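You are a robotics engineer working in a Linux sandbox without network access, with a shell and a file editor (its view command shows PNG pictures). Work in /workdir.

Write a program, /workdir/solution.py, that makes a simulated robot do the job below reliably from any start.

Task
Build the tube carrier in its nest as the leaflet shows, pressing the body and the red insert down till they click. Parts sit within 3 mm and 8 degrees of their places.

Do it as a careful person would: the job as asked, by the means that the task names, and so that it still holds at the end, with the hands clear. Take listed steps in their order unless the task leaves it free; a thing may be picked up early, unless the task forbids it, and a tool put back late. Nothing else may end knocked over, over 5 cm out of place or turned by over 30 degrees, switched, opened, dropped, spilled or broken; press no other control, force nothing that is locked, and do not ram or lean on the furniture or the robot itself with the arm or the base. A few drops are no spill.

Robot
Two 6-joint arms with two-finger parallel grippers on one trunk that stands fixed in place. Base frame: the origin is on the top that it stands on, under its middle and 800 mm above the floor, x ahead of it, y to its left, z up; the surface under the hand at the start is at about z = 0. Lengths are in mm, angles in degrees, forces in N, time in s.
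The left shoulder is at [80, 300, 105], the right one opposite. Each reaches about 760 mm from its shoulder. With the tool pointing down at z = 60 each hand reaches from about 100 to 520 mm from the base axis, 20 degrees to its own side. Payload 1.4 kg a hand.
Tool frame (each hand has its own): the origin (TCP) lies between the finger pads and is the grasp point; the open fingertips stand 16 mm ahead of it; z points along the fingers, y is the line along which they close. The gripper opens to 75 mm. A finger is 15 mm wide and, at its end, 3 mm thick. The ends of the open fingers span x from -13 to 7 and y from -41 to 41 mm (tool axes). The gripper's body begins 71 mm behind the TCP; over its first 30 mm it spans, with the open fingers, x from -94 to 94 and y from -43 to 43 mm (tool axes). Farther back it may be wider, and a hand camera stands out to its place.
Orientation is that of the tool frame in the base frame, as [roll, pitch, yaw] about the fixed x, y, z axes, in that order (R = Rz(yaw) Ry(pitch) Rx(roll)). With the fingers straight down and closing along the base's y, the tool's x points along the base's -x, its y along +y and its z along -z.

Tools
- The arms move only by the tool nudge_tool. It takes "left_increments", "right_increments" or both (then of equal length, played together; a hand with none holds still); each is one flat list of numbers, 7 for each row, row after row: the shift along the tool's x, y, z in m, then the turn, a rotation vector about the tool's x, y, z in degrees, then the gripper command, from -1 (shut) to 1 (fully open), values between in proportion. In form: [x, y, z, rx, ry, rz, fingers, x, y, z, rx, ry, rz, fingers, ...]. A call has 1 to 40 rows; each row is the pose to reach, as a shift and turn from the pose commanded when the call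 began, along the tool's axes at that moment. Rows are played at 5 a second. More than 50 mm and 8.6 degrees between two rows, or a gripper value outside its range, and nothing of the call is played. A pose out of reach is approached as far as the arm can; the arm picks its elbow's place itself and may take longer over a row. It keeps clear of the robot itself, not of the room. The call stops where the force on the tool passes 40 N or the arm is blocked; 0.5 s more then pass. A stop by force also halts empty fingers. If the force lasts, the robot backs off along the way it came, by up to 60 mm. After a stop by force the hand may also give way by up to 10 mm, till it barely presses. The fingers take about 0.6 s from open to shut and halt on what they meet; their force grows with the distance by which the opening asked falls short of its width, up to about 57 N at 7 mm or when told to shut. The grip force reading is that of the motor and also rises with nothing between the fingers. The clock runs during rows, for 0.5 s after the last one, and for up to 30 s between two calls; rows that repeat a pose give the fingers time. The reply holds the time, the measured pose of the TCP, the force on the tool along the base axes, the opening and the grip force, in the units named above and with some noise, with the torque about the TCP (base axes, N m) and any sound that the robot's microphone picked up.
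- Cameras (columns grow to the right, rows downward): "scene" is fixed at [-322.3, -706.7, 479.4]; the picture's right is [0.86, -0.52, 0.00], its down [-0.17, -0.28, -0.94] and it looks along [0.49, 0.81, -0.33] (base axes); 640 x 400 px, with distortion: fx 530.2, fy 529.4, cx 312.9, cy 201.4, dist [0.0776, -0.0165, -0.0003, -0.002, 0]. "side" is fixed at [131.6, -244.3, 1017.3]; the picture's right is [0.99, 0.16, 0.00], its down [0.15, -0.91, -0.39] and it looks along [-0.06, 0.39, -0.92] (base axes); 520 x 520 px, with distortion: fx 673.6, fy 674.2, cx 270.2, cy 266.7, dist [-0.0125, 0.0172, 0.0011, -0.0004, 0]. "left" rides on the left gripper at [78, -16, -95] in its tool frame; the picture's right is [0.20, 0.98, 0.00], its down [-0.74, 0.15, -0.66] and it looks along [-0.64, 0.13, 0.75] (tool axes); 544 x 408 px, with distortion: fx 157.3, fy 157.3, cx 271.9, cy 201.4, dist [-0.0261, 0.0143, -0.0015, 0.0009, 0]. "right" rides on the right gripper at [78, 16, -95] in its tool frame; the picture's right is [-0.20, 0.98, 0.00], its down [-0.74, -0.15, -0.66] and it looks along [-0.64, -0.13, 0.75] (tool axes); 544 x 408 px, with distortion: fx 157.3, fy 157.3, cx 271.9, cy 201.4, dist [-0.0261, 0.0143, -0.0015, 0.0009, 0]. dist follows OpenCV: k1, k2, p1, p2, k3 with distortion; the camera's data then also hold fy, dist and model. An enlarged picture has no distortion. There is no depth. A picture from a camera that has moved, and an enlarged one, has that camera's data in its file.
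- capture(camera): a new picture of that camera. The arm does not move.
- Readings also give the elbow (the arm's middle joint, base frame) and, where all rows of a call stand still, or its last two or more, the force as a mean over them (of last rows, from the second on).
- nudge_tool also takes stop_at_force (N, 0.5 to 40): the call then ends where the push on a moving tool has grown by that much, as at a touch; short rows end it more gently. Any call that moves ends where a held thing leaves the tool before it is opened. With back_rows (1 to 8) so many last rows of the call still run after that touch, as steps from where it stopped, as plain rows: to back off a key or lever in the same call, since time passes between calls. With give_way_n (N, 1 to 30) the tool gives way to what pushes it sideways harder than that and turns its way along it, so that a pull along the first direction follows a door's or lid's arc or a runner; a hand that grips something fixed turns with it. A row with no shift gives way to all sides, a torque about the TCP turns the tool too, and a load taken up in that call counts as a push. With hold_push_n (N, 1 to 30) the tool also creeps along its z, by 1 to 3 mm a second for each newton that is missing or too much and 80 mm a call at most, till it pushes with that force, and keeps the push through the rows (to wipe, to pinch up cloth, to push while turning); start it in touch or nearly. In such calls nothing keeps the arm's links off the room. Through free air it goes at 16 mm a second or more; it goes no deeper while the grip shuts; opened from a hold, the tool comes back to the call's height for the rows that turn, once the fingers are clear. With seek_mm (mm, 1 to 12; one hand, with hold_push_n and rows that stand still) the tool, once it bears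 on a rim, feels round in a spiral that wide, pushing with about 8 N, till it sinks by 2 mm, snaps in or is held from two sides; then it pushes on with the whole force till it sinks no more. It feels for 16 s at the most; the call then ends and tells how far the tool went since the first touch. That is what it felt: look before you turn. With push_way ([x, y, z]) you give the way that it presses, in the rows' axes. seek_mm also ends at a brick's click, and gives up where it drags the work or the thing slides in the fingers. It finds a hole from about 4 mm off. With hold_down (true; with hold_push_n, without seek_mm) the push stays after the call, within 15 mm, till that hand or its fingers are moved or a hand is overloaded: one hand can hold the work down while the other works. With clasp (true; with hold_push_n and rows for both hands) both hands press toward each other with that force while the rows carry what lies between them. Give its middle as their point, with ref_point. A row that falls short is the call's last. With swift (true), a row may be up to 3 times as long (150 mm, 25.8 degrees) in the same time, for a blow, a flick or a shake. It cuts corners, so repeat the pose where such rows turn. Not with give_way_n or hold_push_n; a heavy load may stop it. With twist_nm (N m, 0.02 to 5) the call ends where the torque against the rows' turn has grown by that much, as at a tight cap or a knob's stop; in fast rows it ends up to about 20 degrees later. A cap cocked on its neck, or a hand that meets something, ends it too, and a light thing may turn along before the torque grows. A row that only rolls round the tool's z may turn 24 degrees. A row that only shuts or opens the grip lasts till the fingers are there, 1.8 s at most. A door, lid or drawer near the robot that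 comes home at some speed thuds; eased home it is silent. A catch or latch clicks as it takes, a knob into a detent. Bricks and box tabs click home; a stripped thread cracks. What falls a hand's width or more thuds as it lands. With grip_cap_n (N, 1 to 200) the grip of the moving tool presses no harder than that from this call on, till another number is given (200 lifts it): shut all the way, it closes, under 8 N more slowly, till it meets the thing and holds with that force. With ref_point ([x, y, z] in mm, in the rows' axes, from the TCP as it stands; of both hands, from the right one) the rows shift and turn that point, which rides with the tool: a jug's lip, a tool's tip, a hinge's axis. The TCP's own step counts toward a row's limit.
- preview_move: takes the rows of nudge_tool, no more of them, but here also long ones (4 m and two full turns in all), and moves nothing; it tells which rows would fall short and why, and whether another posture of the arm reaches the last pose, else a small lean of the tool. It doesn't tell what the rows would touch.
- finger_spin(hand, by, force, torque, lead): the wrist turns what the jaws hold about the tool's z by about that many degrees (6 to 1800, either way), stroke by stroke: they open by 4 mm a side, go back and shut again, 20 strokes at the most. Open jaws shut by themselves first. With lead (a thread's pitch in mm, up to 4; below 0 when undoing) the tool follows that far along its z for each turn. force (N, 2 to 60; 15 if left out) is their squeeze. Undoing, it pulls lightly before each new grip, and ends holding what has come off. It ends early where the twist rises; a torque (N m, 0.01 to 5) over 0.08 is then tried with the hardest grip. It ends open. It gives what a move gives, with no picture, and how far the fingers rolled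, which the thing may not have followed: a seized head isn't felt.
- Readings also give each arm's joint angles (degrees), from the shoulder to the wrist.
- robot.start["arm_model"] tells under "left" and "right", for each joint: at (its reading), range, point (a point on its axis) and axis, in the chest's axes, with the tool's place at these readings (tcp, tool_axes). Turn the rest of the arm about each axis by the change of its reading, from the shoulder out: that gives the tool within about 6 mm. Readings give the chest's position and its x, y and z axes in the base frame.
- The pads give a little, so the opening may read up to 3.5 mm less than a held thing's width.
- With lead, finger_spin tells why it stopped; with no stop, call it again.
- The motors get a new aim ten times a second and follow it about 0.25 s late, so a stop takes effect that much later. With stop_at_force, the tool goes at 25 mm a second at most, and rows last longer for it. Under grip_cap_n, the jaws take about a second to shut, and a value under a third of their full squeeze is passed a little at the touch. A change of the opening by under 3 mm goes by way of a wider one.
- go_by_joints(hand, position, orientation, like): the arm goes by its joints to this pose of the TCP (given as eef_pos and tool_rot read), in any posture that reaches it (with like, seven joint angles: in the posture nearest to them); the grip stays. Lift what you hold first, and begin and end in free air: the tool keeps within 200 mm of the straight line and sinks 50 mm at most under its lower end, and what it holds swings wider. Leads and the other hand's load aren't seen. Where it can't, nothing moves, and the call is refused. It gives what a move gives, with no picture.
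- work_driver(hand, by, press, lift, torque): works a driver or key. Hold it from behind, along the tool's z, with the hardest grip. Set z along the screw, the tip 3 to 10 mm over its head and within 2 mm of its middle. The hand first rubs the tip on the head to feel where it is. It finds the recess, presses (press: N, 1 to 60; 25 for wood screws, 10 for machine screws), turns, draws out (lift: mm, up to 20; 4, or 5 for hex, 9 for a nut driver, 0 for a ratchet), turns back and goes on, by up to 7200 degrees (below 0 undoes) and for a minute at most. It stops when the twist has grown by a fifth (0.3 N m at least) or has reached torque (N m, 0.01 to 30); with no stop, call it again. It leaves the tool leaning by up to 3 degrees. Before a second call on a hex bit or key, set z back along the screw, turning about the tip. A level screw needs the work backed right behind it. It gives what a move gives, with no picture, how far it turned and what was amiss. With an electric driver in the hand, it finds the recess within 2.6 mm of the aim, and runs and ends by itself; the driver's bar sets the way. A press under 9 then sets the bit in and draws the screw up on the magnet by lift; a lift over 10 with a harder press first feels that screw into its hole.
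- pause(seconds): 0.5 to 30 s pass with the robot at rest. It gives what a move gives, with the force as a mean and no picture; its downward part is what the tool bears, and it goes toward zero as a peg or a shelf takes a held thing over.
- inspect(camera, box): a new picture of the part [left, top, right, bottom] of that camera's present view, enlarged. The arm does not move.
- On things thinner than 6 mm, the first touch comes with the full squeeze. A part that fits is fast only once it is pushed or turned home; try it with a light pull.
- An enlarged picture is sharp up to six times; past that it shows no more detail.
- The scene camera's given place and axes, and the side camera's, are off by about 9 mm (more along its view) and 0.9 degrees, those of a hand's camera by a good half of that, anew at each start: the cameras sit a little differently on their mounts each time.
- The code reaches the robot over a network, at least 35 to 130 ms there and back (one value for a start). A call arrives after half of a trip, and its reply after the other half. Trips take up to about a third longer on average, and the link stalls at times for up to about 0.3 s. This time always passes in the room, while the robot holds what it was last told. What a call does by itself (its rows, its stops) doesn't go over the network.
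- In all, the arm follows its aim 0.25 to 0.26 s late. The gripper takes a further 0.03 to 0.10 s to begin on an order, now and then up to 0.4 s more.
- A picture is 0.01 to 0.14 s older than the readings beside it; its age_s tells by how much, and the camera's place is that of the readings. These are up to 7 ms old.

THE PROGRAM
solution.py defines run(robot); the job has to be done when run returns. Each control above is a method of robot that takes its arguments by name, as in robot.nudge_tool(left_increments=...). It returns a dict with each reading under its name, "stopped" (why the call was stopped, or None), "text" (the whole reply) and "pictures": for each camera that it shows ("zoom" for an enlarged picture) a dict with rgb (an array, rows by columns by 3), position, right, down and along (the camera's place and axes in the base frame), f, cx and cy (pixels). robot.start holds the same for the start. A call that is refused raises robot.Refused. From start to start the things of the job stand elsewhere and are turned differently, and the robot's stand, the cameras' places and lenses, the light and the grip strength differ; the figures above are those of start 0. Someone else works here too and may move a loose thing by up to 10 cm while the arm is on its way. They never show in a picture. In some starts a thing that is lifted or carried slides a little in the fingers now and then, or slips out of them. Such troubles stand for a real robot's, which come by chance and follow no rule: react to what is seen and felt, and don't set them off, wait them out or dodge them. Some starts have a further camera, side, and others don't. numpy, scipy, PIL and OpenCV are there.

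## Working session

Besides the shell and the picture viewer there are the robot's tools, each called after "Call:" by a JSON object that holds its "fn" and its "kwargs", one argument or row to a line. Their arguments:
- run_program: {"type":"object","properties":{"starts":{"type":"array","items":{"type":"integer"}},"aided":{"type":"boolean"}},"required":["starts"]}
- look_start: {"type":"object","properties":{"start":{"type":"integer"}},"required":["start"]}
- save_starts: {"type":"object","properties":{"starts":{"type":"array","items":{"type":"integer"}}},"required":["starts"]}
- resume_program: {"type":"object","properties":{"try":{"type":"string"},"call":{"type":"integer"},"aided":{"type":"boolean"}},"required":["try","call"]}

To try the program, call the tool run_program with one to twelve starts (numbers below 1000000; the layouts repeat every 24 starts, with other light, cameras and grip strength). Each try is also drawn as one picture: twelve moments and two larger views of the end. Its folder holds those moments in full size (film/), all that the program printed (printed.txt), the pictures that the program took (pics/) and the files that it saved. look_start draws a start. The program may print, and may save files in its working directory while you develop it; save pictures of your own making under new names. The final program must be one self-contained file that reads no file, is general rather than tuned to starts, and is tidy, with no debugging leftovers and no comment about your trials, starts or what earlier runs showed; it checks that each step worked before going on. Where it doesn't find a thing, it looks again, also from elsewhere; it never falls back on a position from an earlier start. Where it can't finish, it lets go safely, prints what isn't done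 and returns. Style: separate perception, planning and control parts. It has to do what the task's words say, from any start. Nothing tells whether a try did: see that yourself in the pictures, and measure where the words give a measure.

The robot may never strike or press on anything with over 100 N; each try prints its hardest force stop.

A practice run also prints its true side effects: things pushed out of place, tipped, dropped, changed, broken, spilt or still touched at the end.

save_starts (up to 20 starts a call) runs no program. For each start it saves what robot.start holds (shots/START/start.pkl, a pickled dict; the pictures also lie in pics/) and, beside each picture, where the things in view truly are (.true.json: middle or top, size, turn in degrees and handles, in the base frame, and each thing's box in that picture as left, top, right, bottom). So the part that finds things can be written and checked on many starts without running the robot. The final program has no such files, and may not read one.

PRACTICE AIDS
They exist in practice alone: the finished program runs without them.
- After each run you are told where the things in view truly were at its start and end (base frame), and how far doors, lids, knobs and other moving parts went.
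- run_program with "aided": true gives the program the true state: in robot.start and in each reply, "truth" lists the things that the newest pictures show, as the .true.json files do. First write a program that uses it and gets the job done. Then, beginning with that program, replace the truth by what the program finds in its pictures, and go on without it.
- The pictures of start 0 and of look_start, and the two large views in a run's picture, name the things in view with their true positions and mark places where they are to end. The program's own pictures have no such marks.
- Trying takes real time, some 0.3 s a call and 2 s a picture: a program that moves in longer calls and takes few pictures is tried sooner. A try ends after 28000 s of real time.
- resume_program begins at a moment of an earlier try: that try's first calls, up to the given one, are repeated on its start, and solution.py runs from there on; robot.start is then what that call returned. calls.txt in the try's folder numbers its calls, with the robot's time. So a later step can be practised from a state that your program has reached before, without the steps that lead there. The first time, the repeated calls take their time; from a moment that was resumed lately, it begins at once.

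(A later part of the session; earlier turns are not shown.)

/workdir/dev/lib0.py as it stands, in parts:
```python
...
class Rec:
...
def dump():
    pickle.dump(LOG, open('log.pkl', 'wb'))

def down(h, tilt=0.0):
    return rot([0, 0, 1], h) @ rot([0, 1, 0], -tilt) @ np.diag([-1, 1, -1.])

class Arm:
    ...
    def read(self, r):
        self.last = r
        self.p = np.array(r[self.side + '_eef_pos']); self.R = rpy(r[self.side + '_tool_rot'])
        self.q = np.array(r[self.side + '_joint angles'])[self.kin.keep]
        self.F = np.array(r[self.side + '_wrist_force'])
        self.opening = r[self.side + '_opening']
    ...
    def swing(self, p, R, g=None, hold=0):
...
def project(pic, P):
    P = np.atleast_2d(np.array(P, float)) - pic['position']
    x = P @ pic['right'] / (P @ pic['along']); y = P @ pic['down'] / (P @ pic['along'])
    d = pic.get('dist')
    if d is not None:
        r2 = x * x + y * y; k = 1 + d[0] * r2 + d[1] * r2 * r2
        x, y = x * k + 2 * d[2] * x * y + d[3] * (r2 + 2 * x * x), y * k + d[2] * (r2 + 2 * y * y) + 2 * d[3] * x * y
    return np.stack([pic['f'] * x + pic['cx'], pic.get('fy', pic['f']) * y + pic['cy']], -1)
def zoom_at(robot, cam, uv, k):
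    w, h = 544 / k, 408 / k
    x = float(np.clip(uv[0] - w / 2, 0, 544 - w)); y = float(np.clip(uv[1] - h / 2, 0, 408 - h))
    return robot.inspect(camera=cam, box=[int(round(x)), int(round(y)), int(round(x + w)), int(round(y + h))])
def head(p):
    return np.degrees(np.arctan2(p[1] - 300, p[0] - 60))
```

```bash
cd /workdir; head -8 runs/008_start4/printed.txt | cut -c1-420; python3 - <<'EOF'
import sys; sys.path.insert(0,'/workdir/dev')
from geo import *
d=pickle.load(open('shots/3/start.pkl','rb')); p=d['pictures']['scene']
e=pickle.load(open('shots/1/start.pkl','rb')); q=e['pictures']['scene']
exec(open('dev/kin.py').read()); exec(open('dev/lib0.py').read())
out=[]
for pic in (p,q):
    im=cv2.resize(pic['rgb'][:,:,::-1],None,fx=3,fy=3,interpolation=cv2.INTER_CUBIC)
    th=np.linspace(0,2*np.pi,40)
    for c,r,z in [((0,0),45,0),((0,0),45,40),((0,0),30,80),((0,0),20,105),((60,300),36,0),((60,300),36,60),((80,300),45,105)]:
        for u in project(pic,np.c_[c[0]+r*np.cos(th),c[1]+r*np.sin(th),z+0*th]): cv2.circle(im,(int(3*u[0]+1),int(3*u[1]+1)),1,(0,255,255),-1)
    for z in range(100,500,10):
        u=project(pic,[-(z-105)*.4,0,z])[0]; cv2.circle(im,(int(3*u[0]+1),int(3*u[1]+1)),2,(0,255,0),-1)
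    out.append(im[350:1100,350:1000])
cv2.imwrite('dev/c.png',np.hstack(out))
EOF
```

```text
left hand would fall short: row 3, 4 (row 3: the arm would meet the robot's body; short by 17.0 mm and 0.0 degrees; no clear posture reaches the last pose from here)
left hand would fall short: row 3, 4 (row 3: the arm would meet the robot's body; short by 11.0 mm and 0.0 degrees; no clear posture reaches the last pose from here; it does with the tool turned by [16.0, 26.0, 0.0] degrees about the base axes)
(146, 247) -32 -135:r3body39 -120:r3body27 -105:r3body19 -90:r3body17 -75:r3body15 -60:r3body9 -45:r4body63 -30:r4body65 -15:r3body14 0:r3body11 15:r4body49 30:OK 45:r4body66 60:r3body12 75:r3body17 90:r3body20 105:r3body27 120:r2shoulder)2 135:r2shoulder)1
(143, 221) -44 -135:r3shoulder)58 -120:r3body16 -105:r3body6 -90:r4body53 -75:r4body51 -60:r4body40 -45:r4body39 -30:r4body50 -15:r4body54 0:r4body54 15:r4body25 30:OK 45:OK 60:r4body48 75:r4body55 90:r3body3 105:r3body9 120:r3body19 135:r2shoulder)3
(158, 224) -38 -135:r3body20 -120:r3body7 -105:r4body58 -90:r4body46 -75:r4body48 -60:OK -45:OK -30:r4body55 -15:r4body61 0:r4body61 15:r4body24 30:OK 45:OK 60:OK 75:r4body48 90:r4body50 105:r4body67 120:r3body9 135:r2shoulder)1
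(50, 174) -95 -135:r2shoulder)2 -120:r2shoulder)2 -105:r2shoulder)2 -90:r2shoulder)2 -75:r4body53 -60:r4body53 -45:r4body51 -30:r4body48 -15:r4body60 0:r4body57 15:r4body16 30:r4body53 45:r4body53 60:r4body52 75:r4body52 90:r4body52 105:r4body59 120:r3body13 135:r3body32
(0, 138) -110 -135:ik -120:r2shoulder)1 -105:r2shoulder)3 -90:r2shoulder)3 -75:r2shoulder)3 -60:OK -45:OK -30:r3body14 -15:r3body29 0:r3body24 15:r3body17 30:r3body5 45:r4body39 60:r4body19 75:OK 90:OK 105:OK 120:r4body4 135:ik
left hand would fall short: row 2, 3, 4 (row 2: joint 6 at its end (1 is at the shoulder); short by 1.0 mm and 6.0 degrees; no clear posture reaches the last pose from here)
```

View /workdir/dev/c.png

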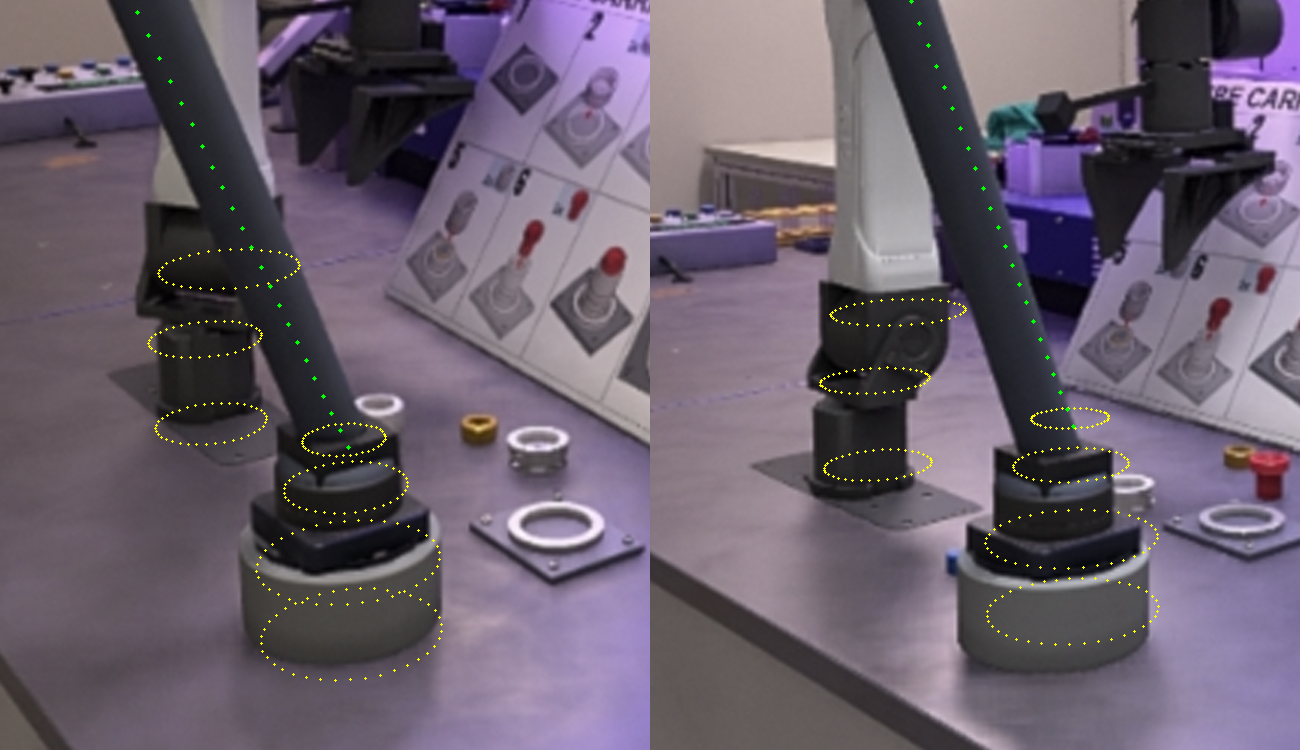

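```bash
cd /workdir; cat > dev/e5.py <<'EOF'
def run(robot):
    robot = Rec(robot)
    try:
        go(robot)
    finally:
        dump()
def go(robot):
    L = Arm(robot, 'left')
    T = {t['name'].split()[-1]: np.array(t['centre']) for t in robot.start['truth']}
    def polar(rho, az, z):
        return np.array([60 + rho * np.cos(np.radians(az)), 300 + rho * np.sin(np.radians(az)), z])
    az = head(L.p)
    L.swing(polar(195, az, 130), down(az))
    done = set()
    for rho, az in [(195, 45), (195, 0), (195, -45), (195, -85), (320, -70)]:
        L.swing(polar(rho, az, 130 if rho < 300 else 115), down(az), hold=1)
        r = robot.capture(camera='left')
        pic = r['pictures']['left']
        for name in ['foot', 'ring', 'capsule', 'body', 'insert']:
            uv = project(pic, T[name])[0]
            d = T[name] - pic['position']
            if name not in done and d @ pic['along'] > 0 and 130 < uv[0] < 414 and 25 < uv[1] < 160:
                zoom_at(robot, 'left', uv, 5); done.add(name)
    print(done)
EOF
cat dev/kin.py dev/lib0.py dev/e5.py > solution.py
```

```text
(no output)
```

Call:
{"fn": "run_program", "kwargs": {
  "starts": [0,1,2,3,4,5,6,7,8,9,10,11],
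  "aided": true
}}

```text
start 0: the program ran to its end; ended at 12 s after 15 calls; force stops 0; side effects: none; picture: runs/009_start0/film.png
truly, at the start (base frame, mm): ribbed carrier foot middle [171.0, 138.0, 9.0], turned -89.0 degrees; brass ballast ring middle [175.0, -8.0, 6.0], turned 91.0 degrees; blue chip capsule middle [166.0, -45.0, 6.0], turned -113.0 degrees; numbered carrier body middle [37.0, 160.0, 15.0], turned -123.0 degrees; red funnel insert middle [216.0, 235.0, 14.0], turned 148.0 degrees; red plug middle [327.0, -327.0, 7.0], turned -90.0 degrees; carrier leaflet middle [407.0, 227.0, 133.0], turned -92.0 degrees; red plug middle [327.0, -263.0, 7.0], turned -90.0 degrees; blue plug middle [327.0, -393.0, 7.0], turned -90.0 degrees; green plug middle [327.0, -197.0, 7.0], turned -90.0 degrees; red lead middle [200.0, -295.0, 3.0]; green plug middle [327.0, -133.0, 7.0], turned -90.0 degrees; green lead middle [200.0, -165.0, 3.0]
truly, at the end (base frame, mm): ribbed carrier foot middle [171.0, 138.0, 9.0], turned -89.0 degrees; brass ballast ring middle [175.0, -8.0, 6.0], turned 91.0 degrees; blue chip capsule middle [166.0, -45.0, 6.0], turned -113.0 degrees; numbered carrier body middle [37.0, 160.0, 15.0], turned -123.0 degrees; red funnel insert middle [216.0, 235.0, 14.0], turned 148.0 degrees; red plug middle [327.0, -327.0, 7.0], turned -90.0 degrees; red plug middle [327.0, -263.0, 7.0], turned -90.0 degrees; blue plug middle [327.0, -393.0, 7.0], turned -90.0 degrees; green plug middle [327.0, -197.0, 7.0], turned -90.0 degrees; red lead middle [200.0, -295.0, 3.0]; green lead middle [200.0, -165.0, 3.0]; green plug middle [327.0, -133.0, 7.0], turned -90.0 degrees; carrier leaflet middle [407.0, 227.0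, 133.0], turned -92.0 degrees
{'foot', 'ring', 'body', 'insert'}

start 1: the program ran to its end; ended at 12 s after 15 calls; force stops 0; side effects: none; picture: runs/009_start1/film.png
truly, at the start (base frame, mm): ribbed carrier foot middle [164.0, 141.0, 9.0], turned 147.0 degrees; brass ballast ring middle [288.0, 163.0, 6.0], turned -180.0 degrees; blue chip capsule middle [14.0, 114.0, 6.0], turned -116.0 degrees; numbered carrier body middle [132.0, -79.0, 15.0], turned 66.0 degrees; red funnel insert middle [250.0, 94.0, 14.0], turned 72.0 degrees; red plug middle [377.0, -327.0, 7.0], turned -90.0 degrees; red plug middle [377.0, -263.0, 7.0], turned -90.0 degrees; blue plug middle [377.0, -393.0, 7.0], turned -90.0 degrees; carrier leaflet middle [431.0, 237.0, 133.0], turned -89.0 degrees; green plug middle [377.0, -197.0, 7.0], turned -90.0 degrees; red lead middle [250.0, -295.0, 3.0]; green plug middle [377.0, -133.0, 7.0], turned -90.0 degrees; green lead middle [250.0, -165.0, 3.0]
truly, at the end (base frame, mm): ribbed carrier foot middle [164.0, 141.0, 9.0], turned 147.0 degrees; brass ballast ring middle [288.0, 163.0, 6.0], turned -180.0 degrees; blue chip capsule middle [14.0, 114.0, 6.0], turned -116.0 degrees; numbered carrier body middle [132.0, -79.0, 15.0], turned 66.0 degrees; red funnel insert middle [250.0, 94.0, 14.0], turned 72.0 degrees; red plug middle [377.0, -327.0, 7.0], turned -90.0 degrees; red plug middle [377.0, -263.0, 7.0], turned -90.0 degrees; blue plug middle [377.0, -393.0, 7.0], turned -90.0 degrees; green plug middle [377.0, -197.0, 7.0], turned -90.0 degrees; red lead middle [250.0, -295.0, 3.0]; green plug middle [377.0, -133.0, 7.0], turned -90.0 degrees; green lead middle [250.0, -165.0, 3.0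]; carrier leaflet middle [431.0, 237.0, 133.0], turned -89.0 degrees
{'ring', 'foot', 'insert', 'capsule'}

start 2: the program ran to its end; ended at 12 s after 15 calls; force stops 0; side effects: none; picture: runs/009_start2/film.png
truly, at the start (base frame, mm): ribbed carrier foot middle [269.0, 397.0, 9.0], turned 20.0 degrees; brass ballast ring middle [81.0, 80.0, 6.0], turned -165.0 degrees; blue chip capsule middle [146.0, -111.0, 6.0], turned -70.0 degrees; numbered carrier body middle [80.0, 140.0, 15.0], turned -125.0 degrees; red funnel insert middle [293.0, 304.0, 14.0], turned 107.0 degrees; blue plug middle [377.0, -293.0, 7.0], turned -90.0 degrees; red plug middle [377.0, -227.0, 7.0], turned -90.0 degrees; carrier leaflet middle [454.0, 302.0, 133.0], turned -90.0 degrees; red plug middle [377.0, -163.0, 7.0], turned -90.0 degrees; red lead middle [250.0, -195.0, 3.0]; green plug middle [377.0, -97.0, 7.0], turned -90.0 degrees; green plug middle [377.0, -33.0, 7.0], turned -90.0 degrees; green lead middle [250.0, -65.0, 3.0]
truly, at the end (base frame, mm): ribbed carrier foot middle [269.0, 397.0, 9.0], turned 20.0 degrees; brass ballast ring middle [81.0, 80.0, 6.0], turned -165.0 degrees; blue chip capsule middle [146.0, -111.0, 6.0], turned -70.0 degrees; numbered carrier body middle [80.0, 140.0, 15.0], turned -125.0 degrees; red funnel insert middle [293.0, 304.0, 14.0], turned 107.0 degrees; blue plug middle [377.0, -293.0, 7.0], turned -90.0 degrees; red plug middle [377.0, -227.0, 7.0], turned -90.0 degrees; green lead middle [250.0, -65.0, 3.0]; red plug middle [377.0, -163.0, 7.0], turned -90.0 degrees; red lead middle [250.0, -195.0, 3.0]; green plug middle [377.0, -97.0, 7.0], turned -90.0 degrees; green plug middle [377.0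, -33.0, 7.0], turned -90.0 degrees; carrier leaflet middle [454.0, 302.0, 133.0], turned -90.0 degrees
{'insert', 'body', 'foot', 'ring'}

start 3: the program ran to its end; ended at 12 s after 14 calls; force stops 0; side effects: none; picture: runs/009_start3/film.png
truly, at the start (base frame, mm): ribbed carrier foot middle [186.0, 93.0, 9.0], turned 175.0 degrees; brass ballast ring middle [177.0, 147.0, 6.0], turned 118.0 degrees; blue chip capsule middle [196.0, -33.0, 6.0], turned 46.0 degrees; numbered carrier body middle [119.0, 175.0, 15.0], turned -113.0 degrees; red funnel insert middle [158.0, -106.0, 14.0], turned 94.0 degrees; red plug middle [327.0, -313.0, 7.0], turned -90.0 degrees; green plug middle [327.0, -247.0, 7.0], turned -90.0 degrees; red plug middle [327.0, -377.0, 7.0], turned -90.0 degrees; green plug middle [327.0, -183.0, 7.0], turned -90.0 degrees; red lead middle [200.0, -345.0, 3.0]; green lead middle [200.0, -215.0, 3.0]; blue plug middle [327.0, -443.0, 7.0], turned -90.0 degrees; carrier leaflet middle [357.0, 224.0, 133.0], turned -93.0 degrees; label roll middle [591.0, 643.0, 147.0], turned -180.0 degrees
truly, at the end (base frame, mm): ribbed carrier foot middle [186.0, 93.0, 9.0], turned 175.0 degrees; brass ballast ring middle [177.0, 147.0, 6.0], turned 118.0 degrees; blue chip capsule middle [196.0, -33.0, 6.0], turned 46.0 degrees; numbered carrier body middle [119.0, 175.0, 15.0], turned -113.0 degrees; red funnel insert middle [158.0, -106.0, 14.0], turned 94.0 degrees; red plug middle [327.0, -313.0, 7.0], turned -90.0 degrees; green plug middle [327.0, -247.0, 7.0], turned -90.0 degrees; red plug middle [327.0, -377.0, 7.0], turned -90.0 degrees; green plug middle [327.0, -183.0, 7.0], turned -90.0 degrees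; red lead middle [200.0, -345.0, 3.0]; green lead middle [200.0, -215.0, 3.0]; blue plug middle [327.0, -443.0, 7.0], turned -90.0 degrees; carrier leaflet middle [357.0, 224.0, 133.0], turned -93.0 degrees
{'body', 'ring', 'foot'}

start 4: the program ran to its end; ended at 12 s after 15 calls; force stops 0; side effects: none; picture: runs/009_start4/film.png
truly, at the start (base frame, mm): ribbed carrier foot middle [231.0, 44.0, 9.0], turned 74.0 degrees; brass ballast ring middle [53.0, 68.0, 6.0], turned 151.0 degrees; blue chip capsule middle [111.0, 142.0, 6.0], turned -144.0 degrees; numbered carrier body middle [222.0, 241.0, 15.0], turned 166.0 degrees; red funnel insert middle [190.0, 342.0, 14.0], turned -19.0 degrees; carrier leaflet middle [408.0, 328.0, 133.0], turned -92.0 degrees; blue plug middle [377.0, -293.0, 7.0], turned -90.0 degrees; red plug middle [377.0, -227.0, 7.0], turned -90.0 degrees; red plug middle [377.0, -163.0, 7.0], turned -90.0 degrees; red lead middle [250.0, -195.0, 3.0]; green plug middle [377.0, -97.0, 7.0], turned -90.0 degrees; green plug middle [377.0, -33.0, 7.0], turned -90.0 degrees; green lead middle [250.0, -65.0, 3.0]
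truly, at the end (base frame, mm): ribbed carrier foot middle [231.0, 44.0, 9.0], turned 74.0 degrees; brass ballast ring middle [53.0, 68.0, 6.0], turned 151.0 degrees; blue chip capsule middle [111.0, 142.0, 6.0], turned -144.0 degrees; numbered carrier body middle [222.0, 241.0, 15.0], turned 166.0 degrees; red funnel insert middle [190.0, 342.0, 14.0], turned -19.0 degrees; blue plug middle [377.0, -293.0, 7.0], turned -90.0 degrees; red plug middle [377.0, -227.0, 7.0], turned -90.0 degrees; green lead middle [250.0, -65.0, 3.0]; red plug middle [377.0, -163.0, 7.0], turned -90.0 degrees; red lead middle [250.0, -195.0, 3.0]; green plug middle [377.0, -97.0, 7.0], turned -90.0 degrees; green plug middle [377.0, -33.0, 7.0], turned -90.0 degrees; carrier leaflet middle [408.0, 328.0, 133.0], turned -92.0 degrees
{'capsule', 'body', 'foot', 'insert'}

start 5: the program ran to its end; ended at 12 s after 16 calls; force stops 0; side effects: none; picture: runs/009_start5/film.png
truly, at the start (base frame, mm): ribbed carrier foot middle [274.0, 334.0, 9.0], turned 32.0 degrees; brass ballast ring middle [305.0, 142.0, 6.0], turned -77.0 degrees; blue chip capsule middle [268.0, 146.0, 6.0], turned 161.0 degrees; numbered carrier body middle [173.0, 244.0, 15.0], turned 56.0 degrees; red funnel insert middle [223.0, 57.0, 14.0], turned -128.0 degrees; blue plug middle [377.0, -293.0, 7.0], turned -90.0 degrees; red plug middle [377.0, -227.0, 7.0], turned -90.0 degrees; carrier leaflet middle [461.0, 305.0, 133.0], turned -89.0 degrees; red plug middle [377.0, -163.0, 7.0], turned -90.0 degrees; red lead middle [250.0, -195.0, 3.0]; green plug middle [377.0, -97.0, 7.0], turned -90.0 degrees; green plug middle [377.0, -33.0, 7.0], turned -90.0 degrees; green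 lead middle [250.0, -65.0, 3.0]
truly, at the end (base frame, mm): ribbed carrier foot middle [274.0, 334.0, 9.0], turned 32.0 degrees; brass ballast ring middle [305.0, 142.0, 6.0], turned -77.0 degrees; blue chip capsule middle [268.0, 146.0, 6.0], turned 161.0 degrees; numbered carrier body middle [173.0, 244.0, 15.0], turned 56.0 degrees; red funnel insert middle [223.0, 57.0, 14.0], turned -128.0 degrees; blue plug middle [377.0, -293.0, 7.0], turned -90.0 degrees; red plug middle [377.0, -227.0, 7.0], turned -90.0 degrees; green lead middle [250.0, -65.0, 3.0]; red plug middle [377.0, -163.0, 7.0], turned -90.0 degrees; red lead middle [250.0, -195.0, 3.0]; green plug middle [377.0, -97.0, 7.0], turned -90.0 degrees; green plug middle [377.0, -33.0, 7.0], turned -90.0 degrees; carrier leaflet middle [461.0, 305.0, 133.0], turned -89.0 degrees
{'capsule', 'ring', 'body', 'foot', 'insert'}

start 6: the program ran to its end; ended at 11 s after 14 calls; force stops 0; side effects: none; picture: runs/009_start6/film.png
truly, at the start (base frame, mm): ribbed carrier foot middle [0.0, 160.0, 9.0], turned 123.0 degrees; brass ballast ring middle [215.0, -45.0, 6.0], turned -23.0 degrees; blue chip capsule middle [270.0, 19.0, 6.0], turned 84.0 degrees; numbered carrier body middle [207.0, 236.0, 15.0], turned -63.0 degrees; red funnel insert middle [148.0, 182.0, 14.0], turned 129.0 degrees; red plug middle [327.0, -327.0, 7.0], turned -90.0 degrees; red plug middle [327.0, -263.0, 7.0], turned -90.0 degrees; carrier leaflet middle [404.0, 211.0, 133.0], turned -92.0 degrees; blue plug middle [327.0, -393.0, 7.0], turned -90.0 degrees; green plug middle [327.0, -197.0, 7.0], turned -90.0 degrees; red lead middle [200.0, -295.0, 3.0]; green plug middle [327.0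, -133.0, 7.0], turned -90.0 degrees; green lead middle [200.0, -165.0, 3.0]
truly, at the end (base frame, mm): ribbed carrier foot middle [0.0, 160.0, 9.0], turned 123.0 degrees; brass ballast ring middle [215.0, -45.0, 6.0], turned -23.0 degrees; blue chip capsule middle [270.0, 19.0, 6.0], turned 84.0 degrees; numbered carrier body middle [207.0, 236.0, 15.0], turned -63.0 degrees; red funnel insert middle [148.0, 182.0, 14.0], turned 129.0 degrees; red plug middle [327.0, -327.0, 7.0], turned -90.0 degrees; red plug middle [327.0, -263.0, 7.0], turned -90.0 degrees; blue plug middle [327.0, -393.0, 7.0], turned -90.0 degrees; green plug middle [327.0, -197.0, 7.0], turned -90.0 degrees; red lead middle [200.0, -295.0, 3.0]; green lead middle [200.0, -165.0, 3.0]; green plug middle [327.0, -133.0, 7.0], turned -90.0 degrees; carrier leaflet middle [404.0, 211.0, 133.0], turned -92.0 degrees
{'foot', 'body', 'insert'}

start 7: the program ran to its end; ended at 13 s after 14 calls; force stops 0; side effects: none; picture: runs/009_start7/film.png
truly, at the start (base frame, mm): ribbed carrier foot middle [180.0, 195.0, 9.0], turned 0.0 degrees; brass ballast ring middle [148.0, -65.0, 6.0], turned 106.0 degrees; blue chip capsule middle [152.0, -128.0, 6.0], turned -4.0 degrees; numbered carrier body middle [212.0, 124.0, 15.0], turned -46.0 degrees; red funnel insert middle [243.0, 209.0, 14.0], turned 153.0 degrees; red plug middle [377.0, -327.0, 7.0], turned -90.0 degrees; red plug middle [377.0, -263.0, 7.0], turned -90.0 degrees; blue plug middle [377.0, -393.0, 7.0], turned -90.0 degrees; green plug middle [377.0, -197.0, 7.0], turned -90.0 degrees; red lead middle [250.0, -295.0, 3.0]; carrier leaflet middle [458.0, 169.0, 133.0], turned -77.0 degrees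; green plug middle [377.0, -133.0, 7.0], turned -90.0 degrees; green lead middle [250.0, -165.0, 3.0]
truly, at the end (base frame, mm): ribbed carrier foot middle [180.0, 195.0, 9.0], turned 0.0 degrees; brass ballast ring middle [148.0, -65.0, 6.0], turned 106.0 degrees; blue chip capsule middle [152.0, -128.0, 6.0], turned -4.0 degrees; numbered carrier body middle [212.0, 124.0, 15.0], turned -46.0 degrees; red funnel insert middle [243.0, 209.0, 14.0], turned 153.0 degrees; red plug middle [377.0, -327.0, 7.0], turned -90.0 degrees; red plug middle [377.0, -263.0, 7.0], turned -90.0 degrees; blue plug middle [377.0, -393.0, 7.0], turned -90.0 degrees; green plug middle [377.0, -197.0, 7.0], turned -90.0 degrees; red lead middle [250.0, -295.0, 3.0]; green plug middle [377.0, -133.0, 7.0], turned -90.0 degrees; green lead middle [250.0, -165.0, 3.0]; carrier leaflet middle [458.0, 169.0, 133.0], turned -77.0 degrees
{'foot', 'body', 'insert'}

start 8: the program ran to its end; ended at 12 s after 16 calls; force stops 0; side effects: none; picture: runs/009_start8/film.png
truly, at the start (base frame, mm): ribbed carrier foot middle [244.0, 221.0, 9.0], turned -92.0 degrees; brass ballast ring middle [261.0, 317.0, 6.0], turned -140.0 degrees; blue chip capsule middle [79.0, -51.0, 6.0], turned -12.0 degrees; numbered carrier body middle [261.0, 87.0, 15.0], turned 161.0 degrees; red funnel insert middle [79.0, 41.0, 14.0], turned 115.0 degrees; red plug middle [377.0, -277.0, 7.0], turned -90.0 degrees; blue plug middle [377.0, -343.0, 7.0], turned -90.0 degrees; red plug middle [377.0, -213.0, 7.0], turned -90.0 degrees; carrier leaflet middle [464.0, 250.0, 133.0], turned -90.0 degrees; green plug middle [377.0, -147.0, 7.0], turned -90.0 degrees; red lead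 middle [250.0, -245.0, 3.0]; green plug middle [377.0, -83.0, 7.0], turned -90.0 degrees; green lead middle [250.0, -115.0, 3.0]
truly, at the end (base frame, mm): ribbed carrier foot middle [244.0, 221.0, 9.0], turned -92.0 degrees; brass ballast ring middle [261.0, 317.0, 6.0], turned -140.0 degrees; blue chip capsule middle [79.0, -51.0, 6.0], turned -12.0 degrees; numbered carrier body middle [261.0, 87.0, 15.0], turned 161.0 degrees; red funnel insert middle [79.0, 41.0, 14.0], turned 115.0 degrees; red plug middle [377.0, -277.0, 7.0], turned -90.0 degrees; blue plug middle [377.0, -343.0, 7.0], turned -90.0 degrees; red plug middle [377.0, -213.0, 7.0], turned -90.0 degrees; green lead middle [250.0, -115.0, 3.0]; green plug middle [377.0, -147.0, 7.0], turned -90.0 degrees; red lead middle [250.0, -245.0, 3.0]; green plug middle [377.0, -83.0, 7.0], turned -90.0 degrees; carrier leaflet middle [464.0, 250.0, 133.0], turned -90.0 degrees
{'foot', 'ring', 'capsule', 'insert', 'body'}

start 9: the program ran to its end; ended at 12 s after 16 calls; force stops 0; side effects: none; picture: runs/009_start9/film.png
truly, at the start (base frame, mm): ribbed carrier foot middle [234.0, 265.0, 9.0], turned 6.0 degrees; brass ballast ring middle [114.0, 115.0, 6.0], turned -86.0 degrees; blue chip capsule middle [277.0, 83.0, 6.0], turned -142.0 degrees; numbered carrier body middle [240.0, 341.0, 15.0], turned -109.0 degrees; red funnel insert middle [122.0, 202.0, 14.0], turned -88.0 degrees; blue plug middle [377.0, -293.0, 7.0], turned -90.0 degrees; red plug middle [377.0, -227.0, 7.0], turned -90.0 degrees; carrier leaflet middle [443.0, 288.0, 133.0], turned -94.0 degrees; red plug middle [377.0, -163.0, 7.0], turned -90.0 degrees; red lead middle [250.0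, -195.0, 3.0]; green plug middle [377.0, -97.0, 7.0], turned -90.0 degrees; green plug middle [377.0, -33.0, 7.0], turned -90.0 degrees; green lead middle [250.0, -65.0, 3.0]
truly, at the end (base frame, mm): ribbed carrier foot middle [234.0, 265.0, 9.0], turned 6.0 degrees; brass ballast ring middle [114.0, 115.0, 6.0], turned -86.0 degrees; blue chip capsule middle [277.0, 83.0, 6.0], turned -142.0 degrees; numbered carrier body middle [240.0, 341.0, 15.0], turned -109.0 degrees; red funnel insert middle [122.0, 202.0, 14.0], turned -88.0 degrees; blue plug middle [377.0, -293.0, 7.0], turned -90.0 degrees; red plug middle [377.0, -227.0, 7.0], turned -90.0 degrees; green lead middle [250.0, -65.0, 3.0]; red plug middle [377.0, -163.0, 7.0], turned -90.0 degrees; red lead middle [250.0, -195.0, 3.0]; green plug middle [377.0, -97.0, 7.0], turned -90.0 degrees; green plug middle [377.0, -33.0, 7.0], turned -90.0 degrees; carrier leaflet middle [443.0, 288.0, 133.0], turned -94.0 degrees
{'body', 'capsule', 'insert', 'foot', 'ring'}

start 10: the program ran to its end; ended at 12 s after 15 calls; force stops 0; side effects: none; picture: runs/009_start10/film.png
truly, at the start (base frame, mm): ribbed carrier foot middle [279.0, 121.0, 9.0], turned -18.0 degrees; brass ballast ring middle [236.0, -23.0, 6.0], turned 100.0 degrees; blue chip capsule middle [181.0, 125.0, 6.0], turned -69.0 degrees; numbered carrier body middle [149.0, 168.0, 15.0], turned -100.0 degrees; red funnel insert middle [95.0, -59.0, 14.0], turned -55.0 degrees; red plug middle [377.0, -327.0, 7.0], turned -90.0 degrees; red plug middle [377.0, -263.0, 7.0], turned -90.0 degrees; blue plug middle [377.0, -393.0, 7.0], turned -90.0 degrees; green plug middle [377.0, -197.0, 7.0], turned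 -90.0 degrees; carrier leaflet middle [431.0, 216.0, 133.0], turned -90.0 degrees; red lead middle [250.0, -295.0, 3.0]; green plug middle [377.0, -133.0, 7.0], turned -90.0 degrees; green lead middle [250.0, -165.0, 3.0]
truly, at the end (base frame, mm): ribbed carrier foot middle [279.0, 121.0, 9.0], turned -18.0 degrees; brass ballast ring middle [236.0, -23.0, 6.0], turned 100.0 degrees; blue chip capsule middle [181.0, 125.0, 6.0], turned -69.0 degrees; numbered carrier body middle [149.0, 168.0, 15.0], turned -100.0 degrees; red funnel insert middle [95.0, -59.0, 14.0], turned -55.0 degrees; red plug middle [377.0, -327.0, 7.0], turned -90.0 degrees; red plug middle [377.0, -263.0, 7.0], turned -90.0 degrees; blue plug middle [377.0, -393.0, 7.0], turned -90.0 degrees; green plug middle [377.0, -197.0, 7.0], turned -90.0 degrees; red lead middle [250.0, -295.0, 3.0]; green plug middle [377.0, -133.0, 7.0], turned -90.0 degrees; green lead middle [250.0, -165.0, 3.0]; carrier leaflet middle [431.0, 216.0, 133.0], turned -90.0 degrees
{'body', 'capsule', 'foot', 'insert'}

start 11: the program ran to its end; ended at 13 s after 16 calls; force stops 0; side effects: none; picture: runs/009_start11/film.png
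truly, at the start (base frame, mm): ribbed carrier foot middle [83.0, 133.0, 9.0], turned 45.0 degrees; brass ballast ring middle [281.0, 145.0, 6.0], turned 92.0 degrees; blue chip capsule middle [147.0, 130.0, 6.0], turned -77.0 degrees; numbered carrier body middle [124.0, -34.0, 15.0], turned 163.0 degrees; red funnel insert middle [263.0, 240.0, 14.0], turned 13.0 degrees; red plug middle [377.0, -327.0, 7.0], turned -90.0 degrees; red plug middle [377.0, -263.0, 7.0], turned -90.0 degrees; blue plug middle [377.0, -393.0, 7.0], turned -90.0 degrees; green plug middle [377.0, -197.0, 7.0], turned -90.0 degrees; carrier leaflet middle [467.0, 238.0, 133.0], turned -76.0 degrees; red lead middle [250.0, -295.0, 3.0]; green plug middle [377.0, -133.0, 7.0], turned -90.0 degrees; green lead middle [250.0, -165.0, 3.0]
truly, at the end (base frame, mm): ribbed carrier foot middle [83.0, 133.0, 9.0], turned 45.0 degrees; brass ballast ring middle [281.0, 145.0, 6.0], turned 92.0 degrees; blue chip capsule middle [147.0, 130.0, 6.0], turned -77.0 degrees; numbered carrier body middle [124.0, -34.0, 15.0], turned 163.0 degrees; red funnel insert middle [263.0, 240.0, 14.0], turned 13.0 degrees; red plug middle [377.0, -327.0, 7.0], turned -90.0 degrees; red plug middle [377.0, -263.0, 7.0], turned -90.0 degrees; blue plug middle [377.0, -393.0, 7.0], turned -90.0 degrees; green plug middle [377.0, -197.0, 7.0], turned -90.0 degrees; red lead middle [250.0, -295.0, 3.0]; green plug middle [377.0, -133.0, 7.0], turned -90.0 degrees; green lead middle [250.0, -165.0, 3.0]; carrier leaflet middle [467.0, 238.0, 133.0], turned -76.0 degrees
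{'capsule', 'body', 'foot', 'ring', 'insert'}
```

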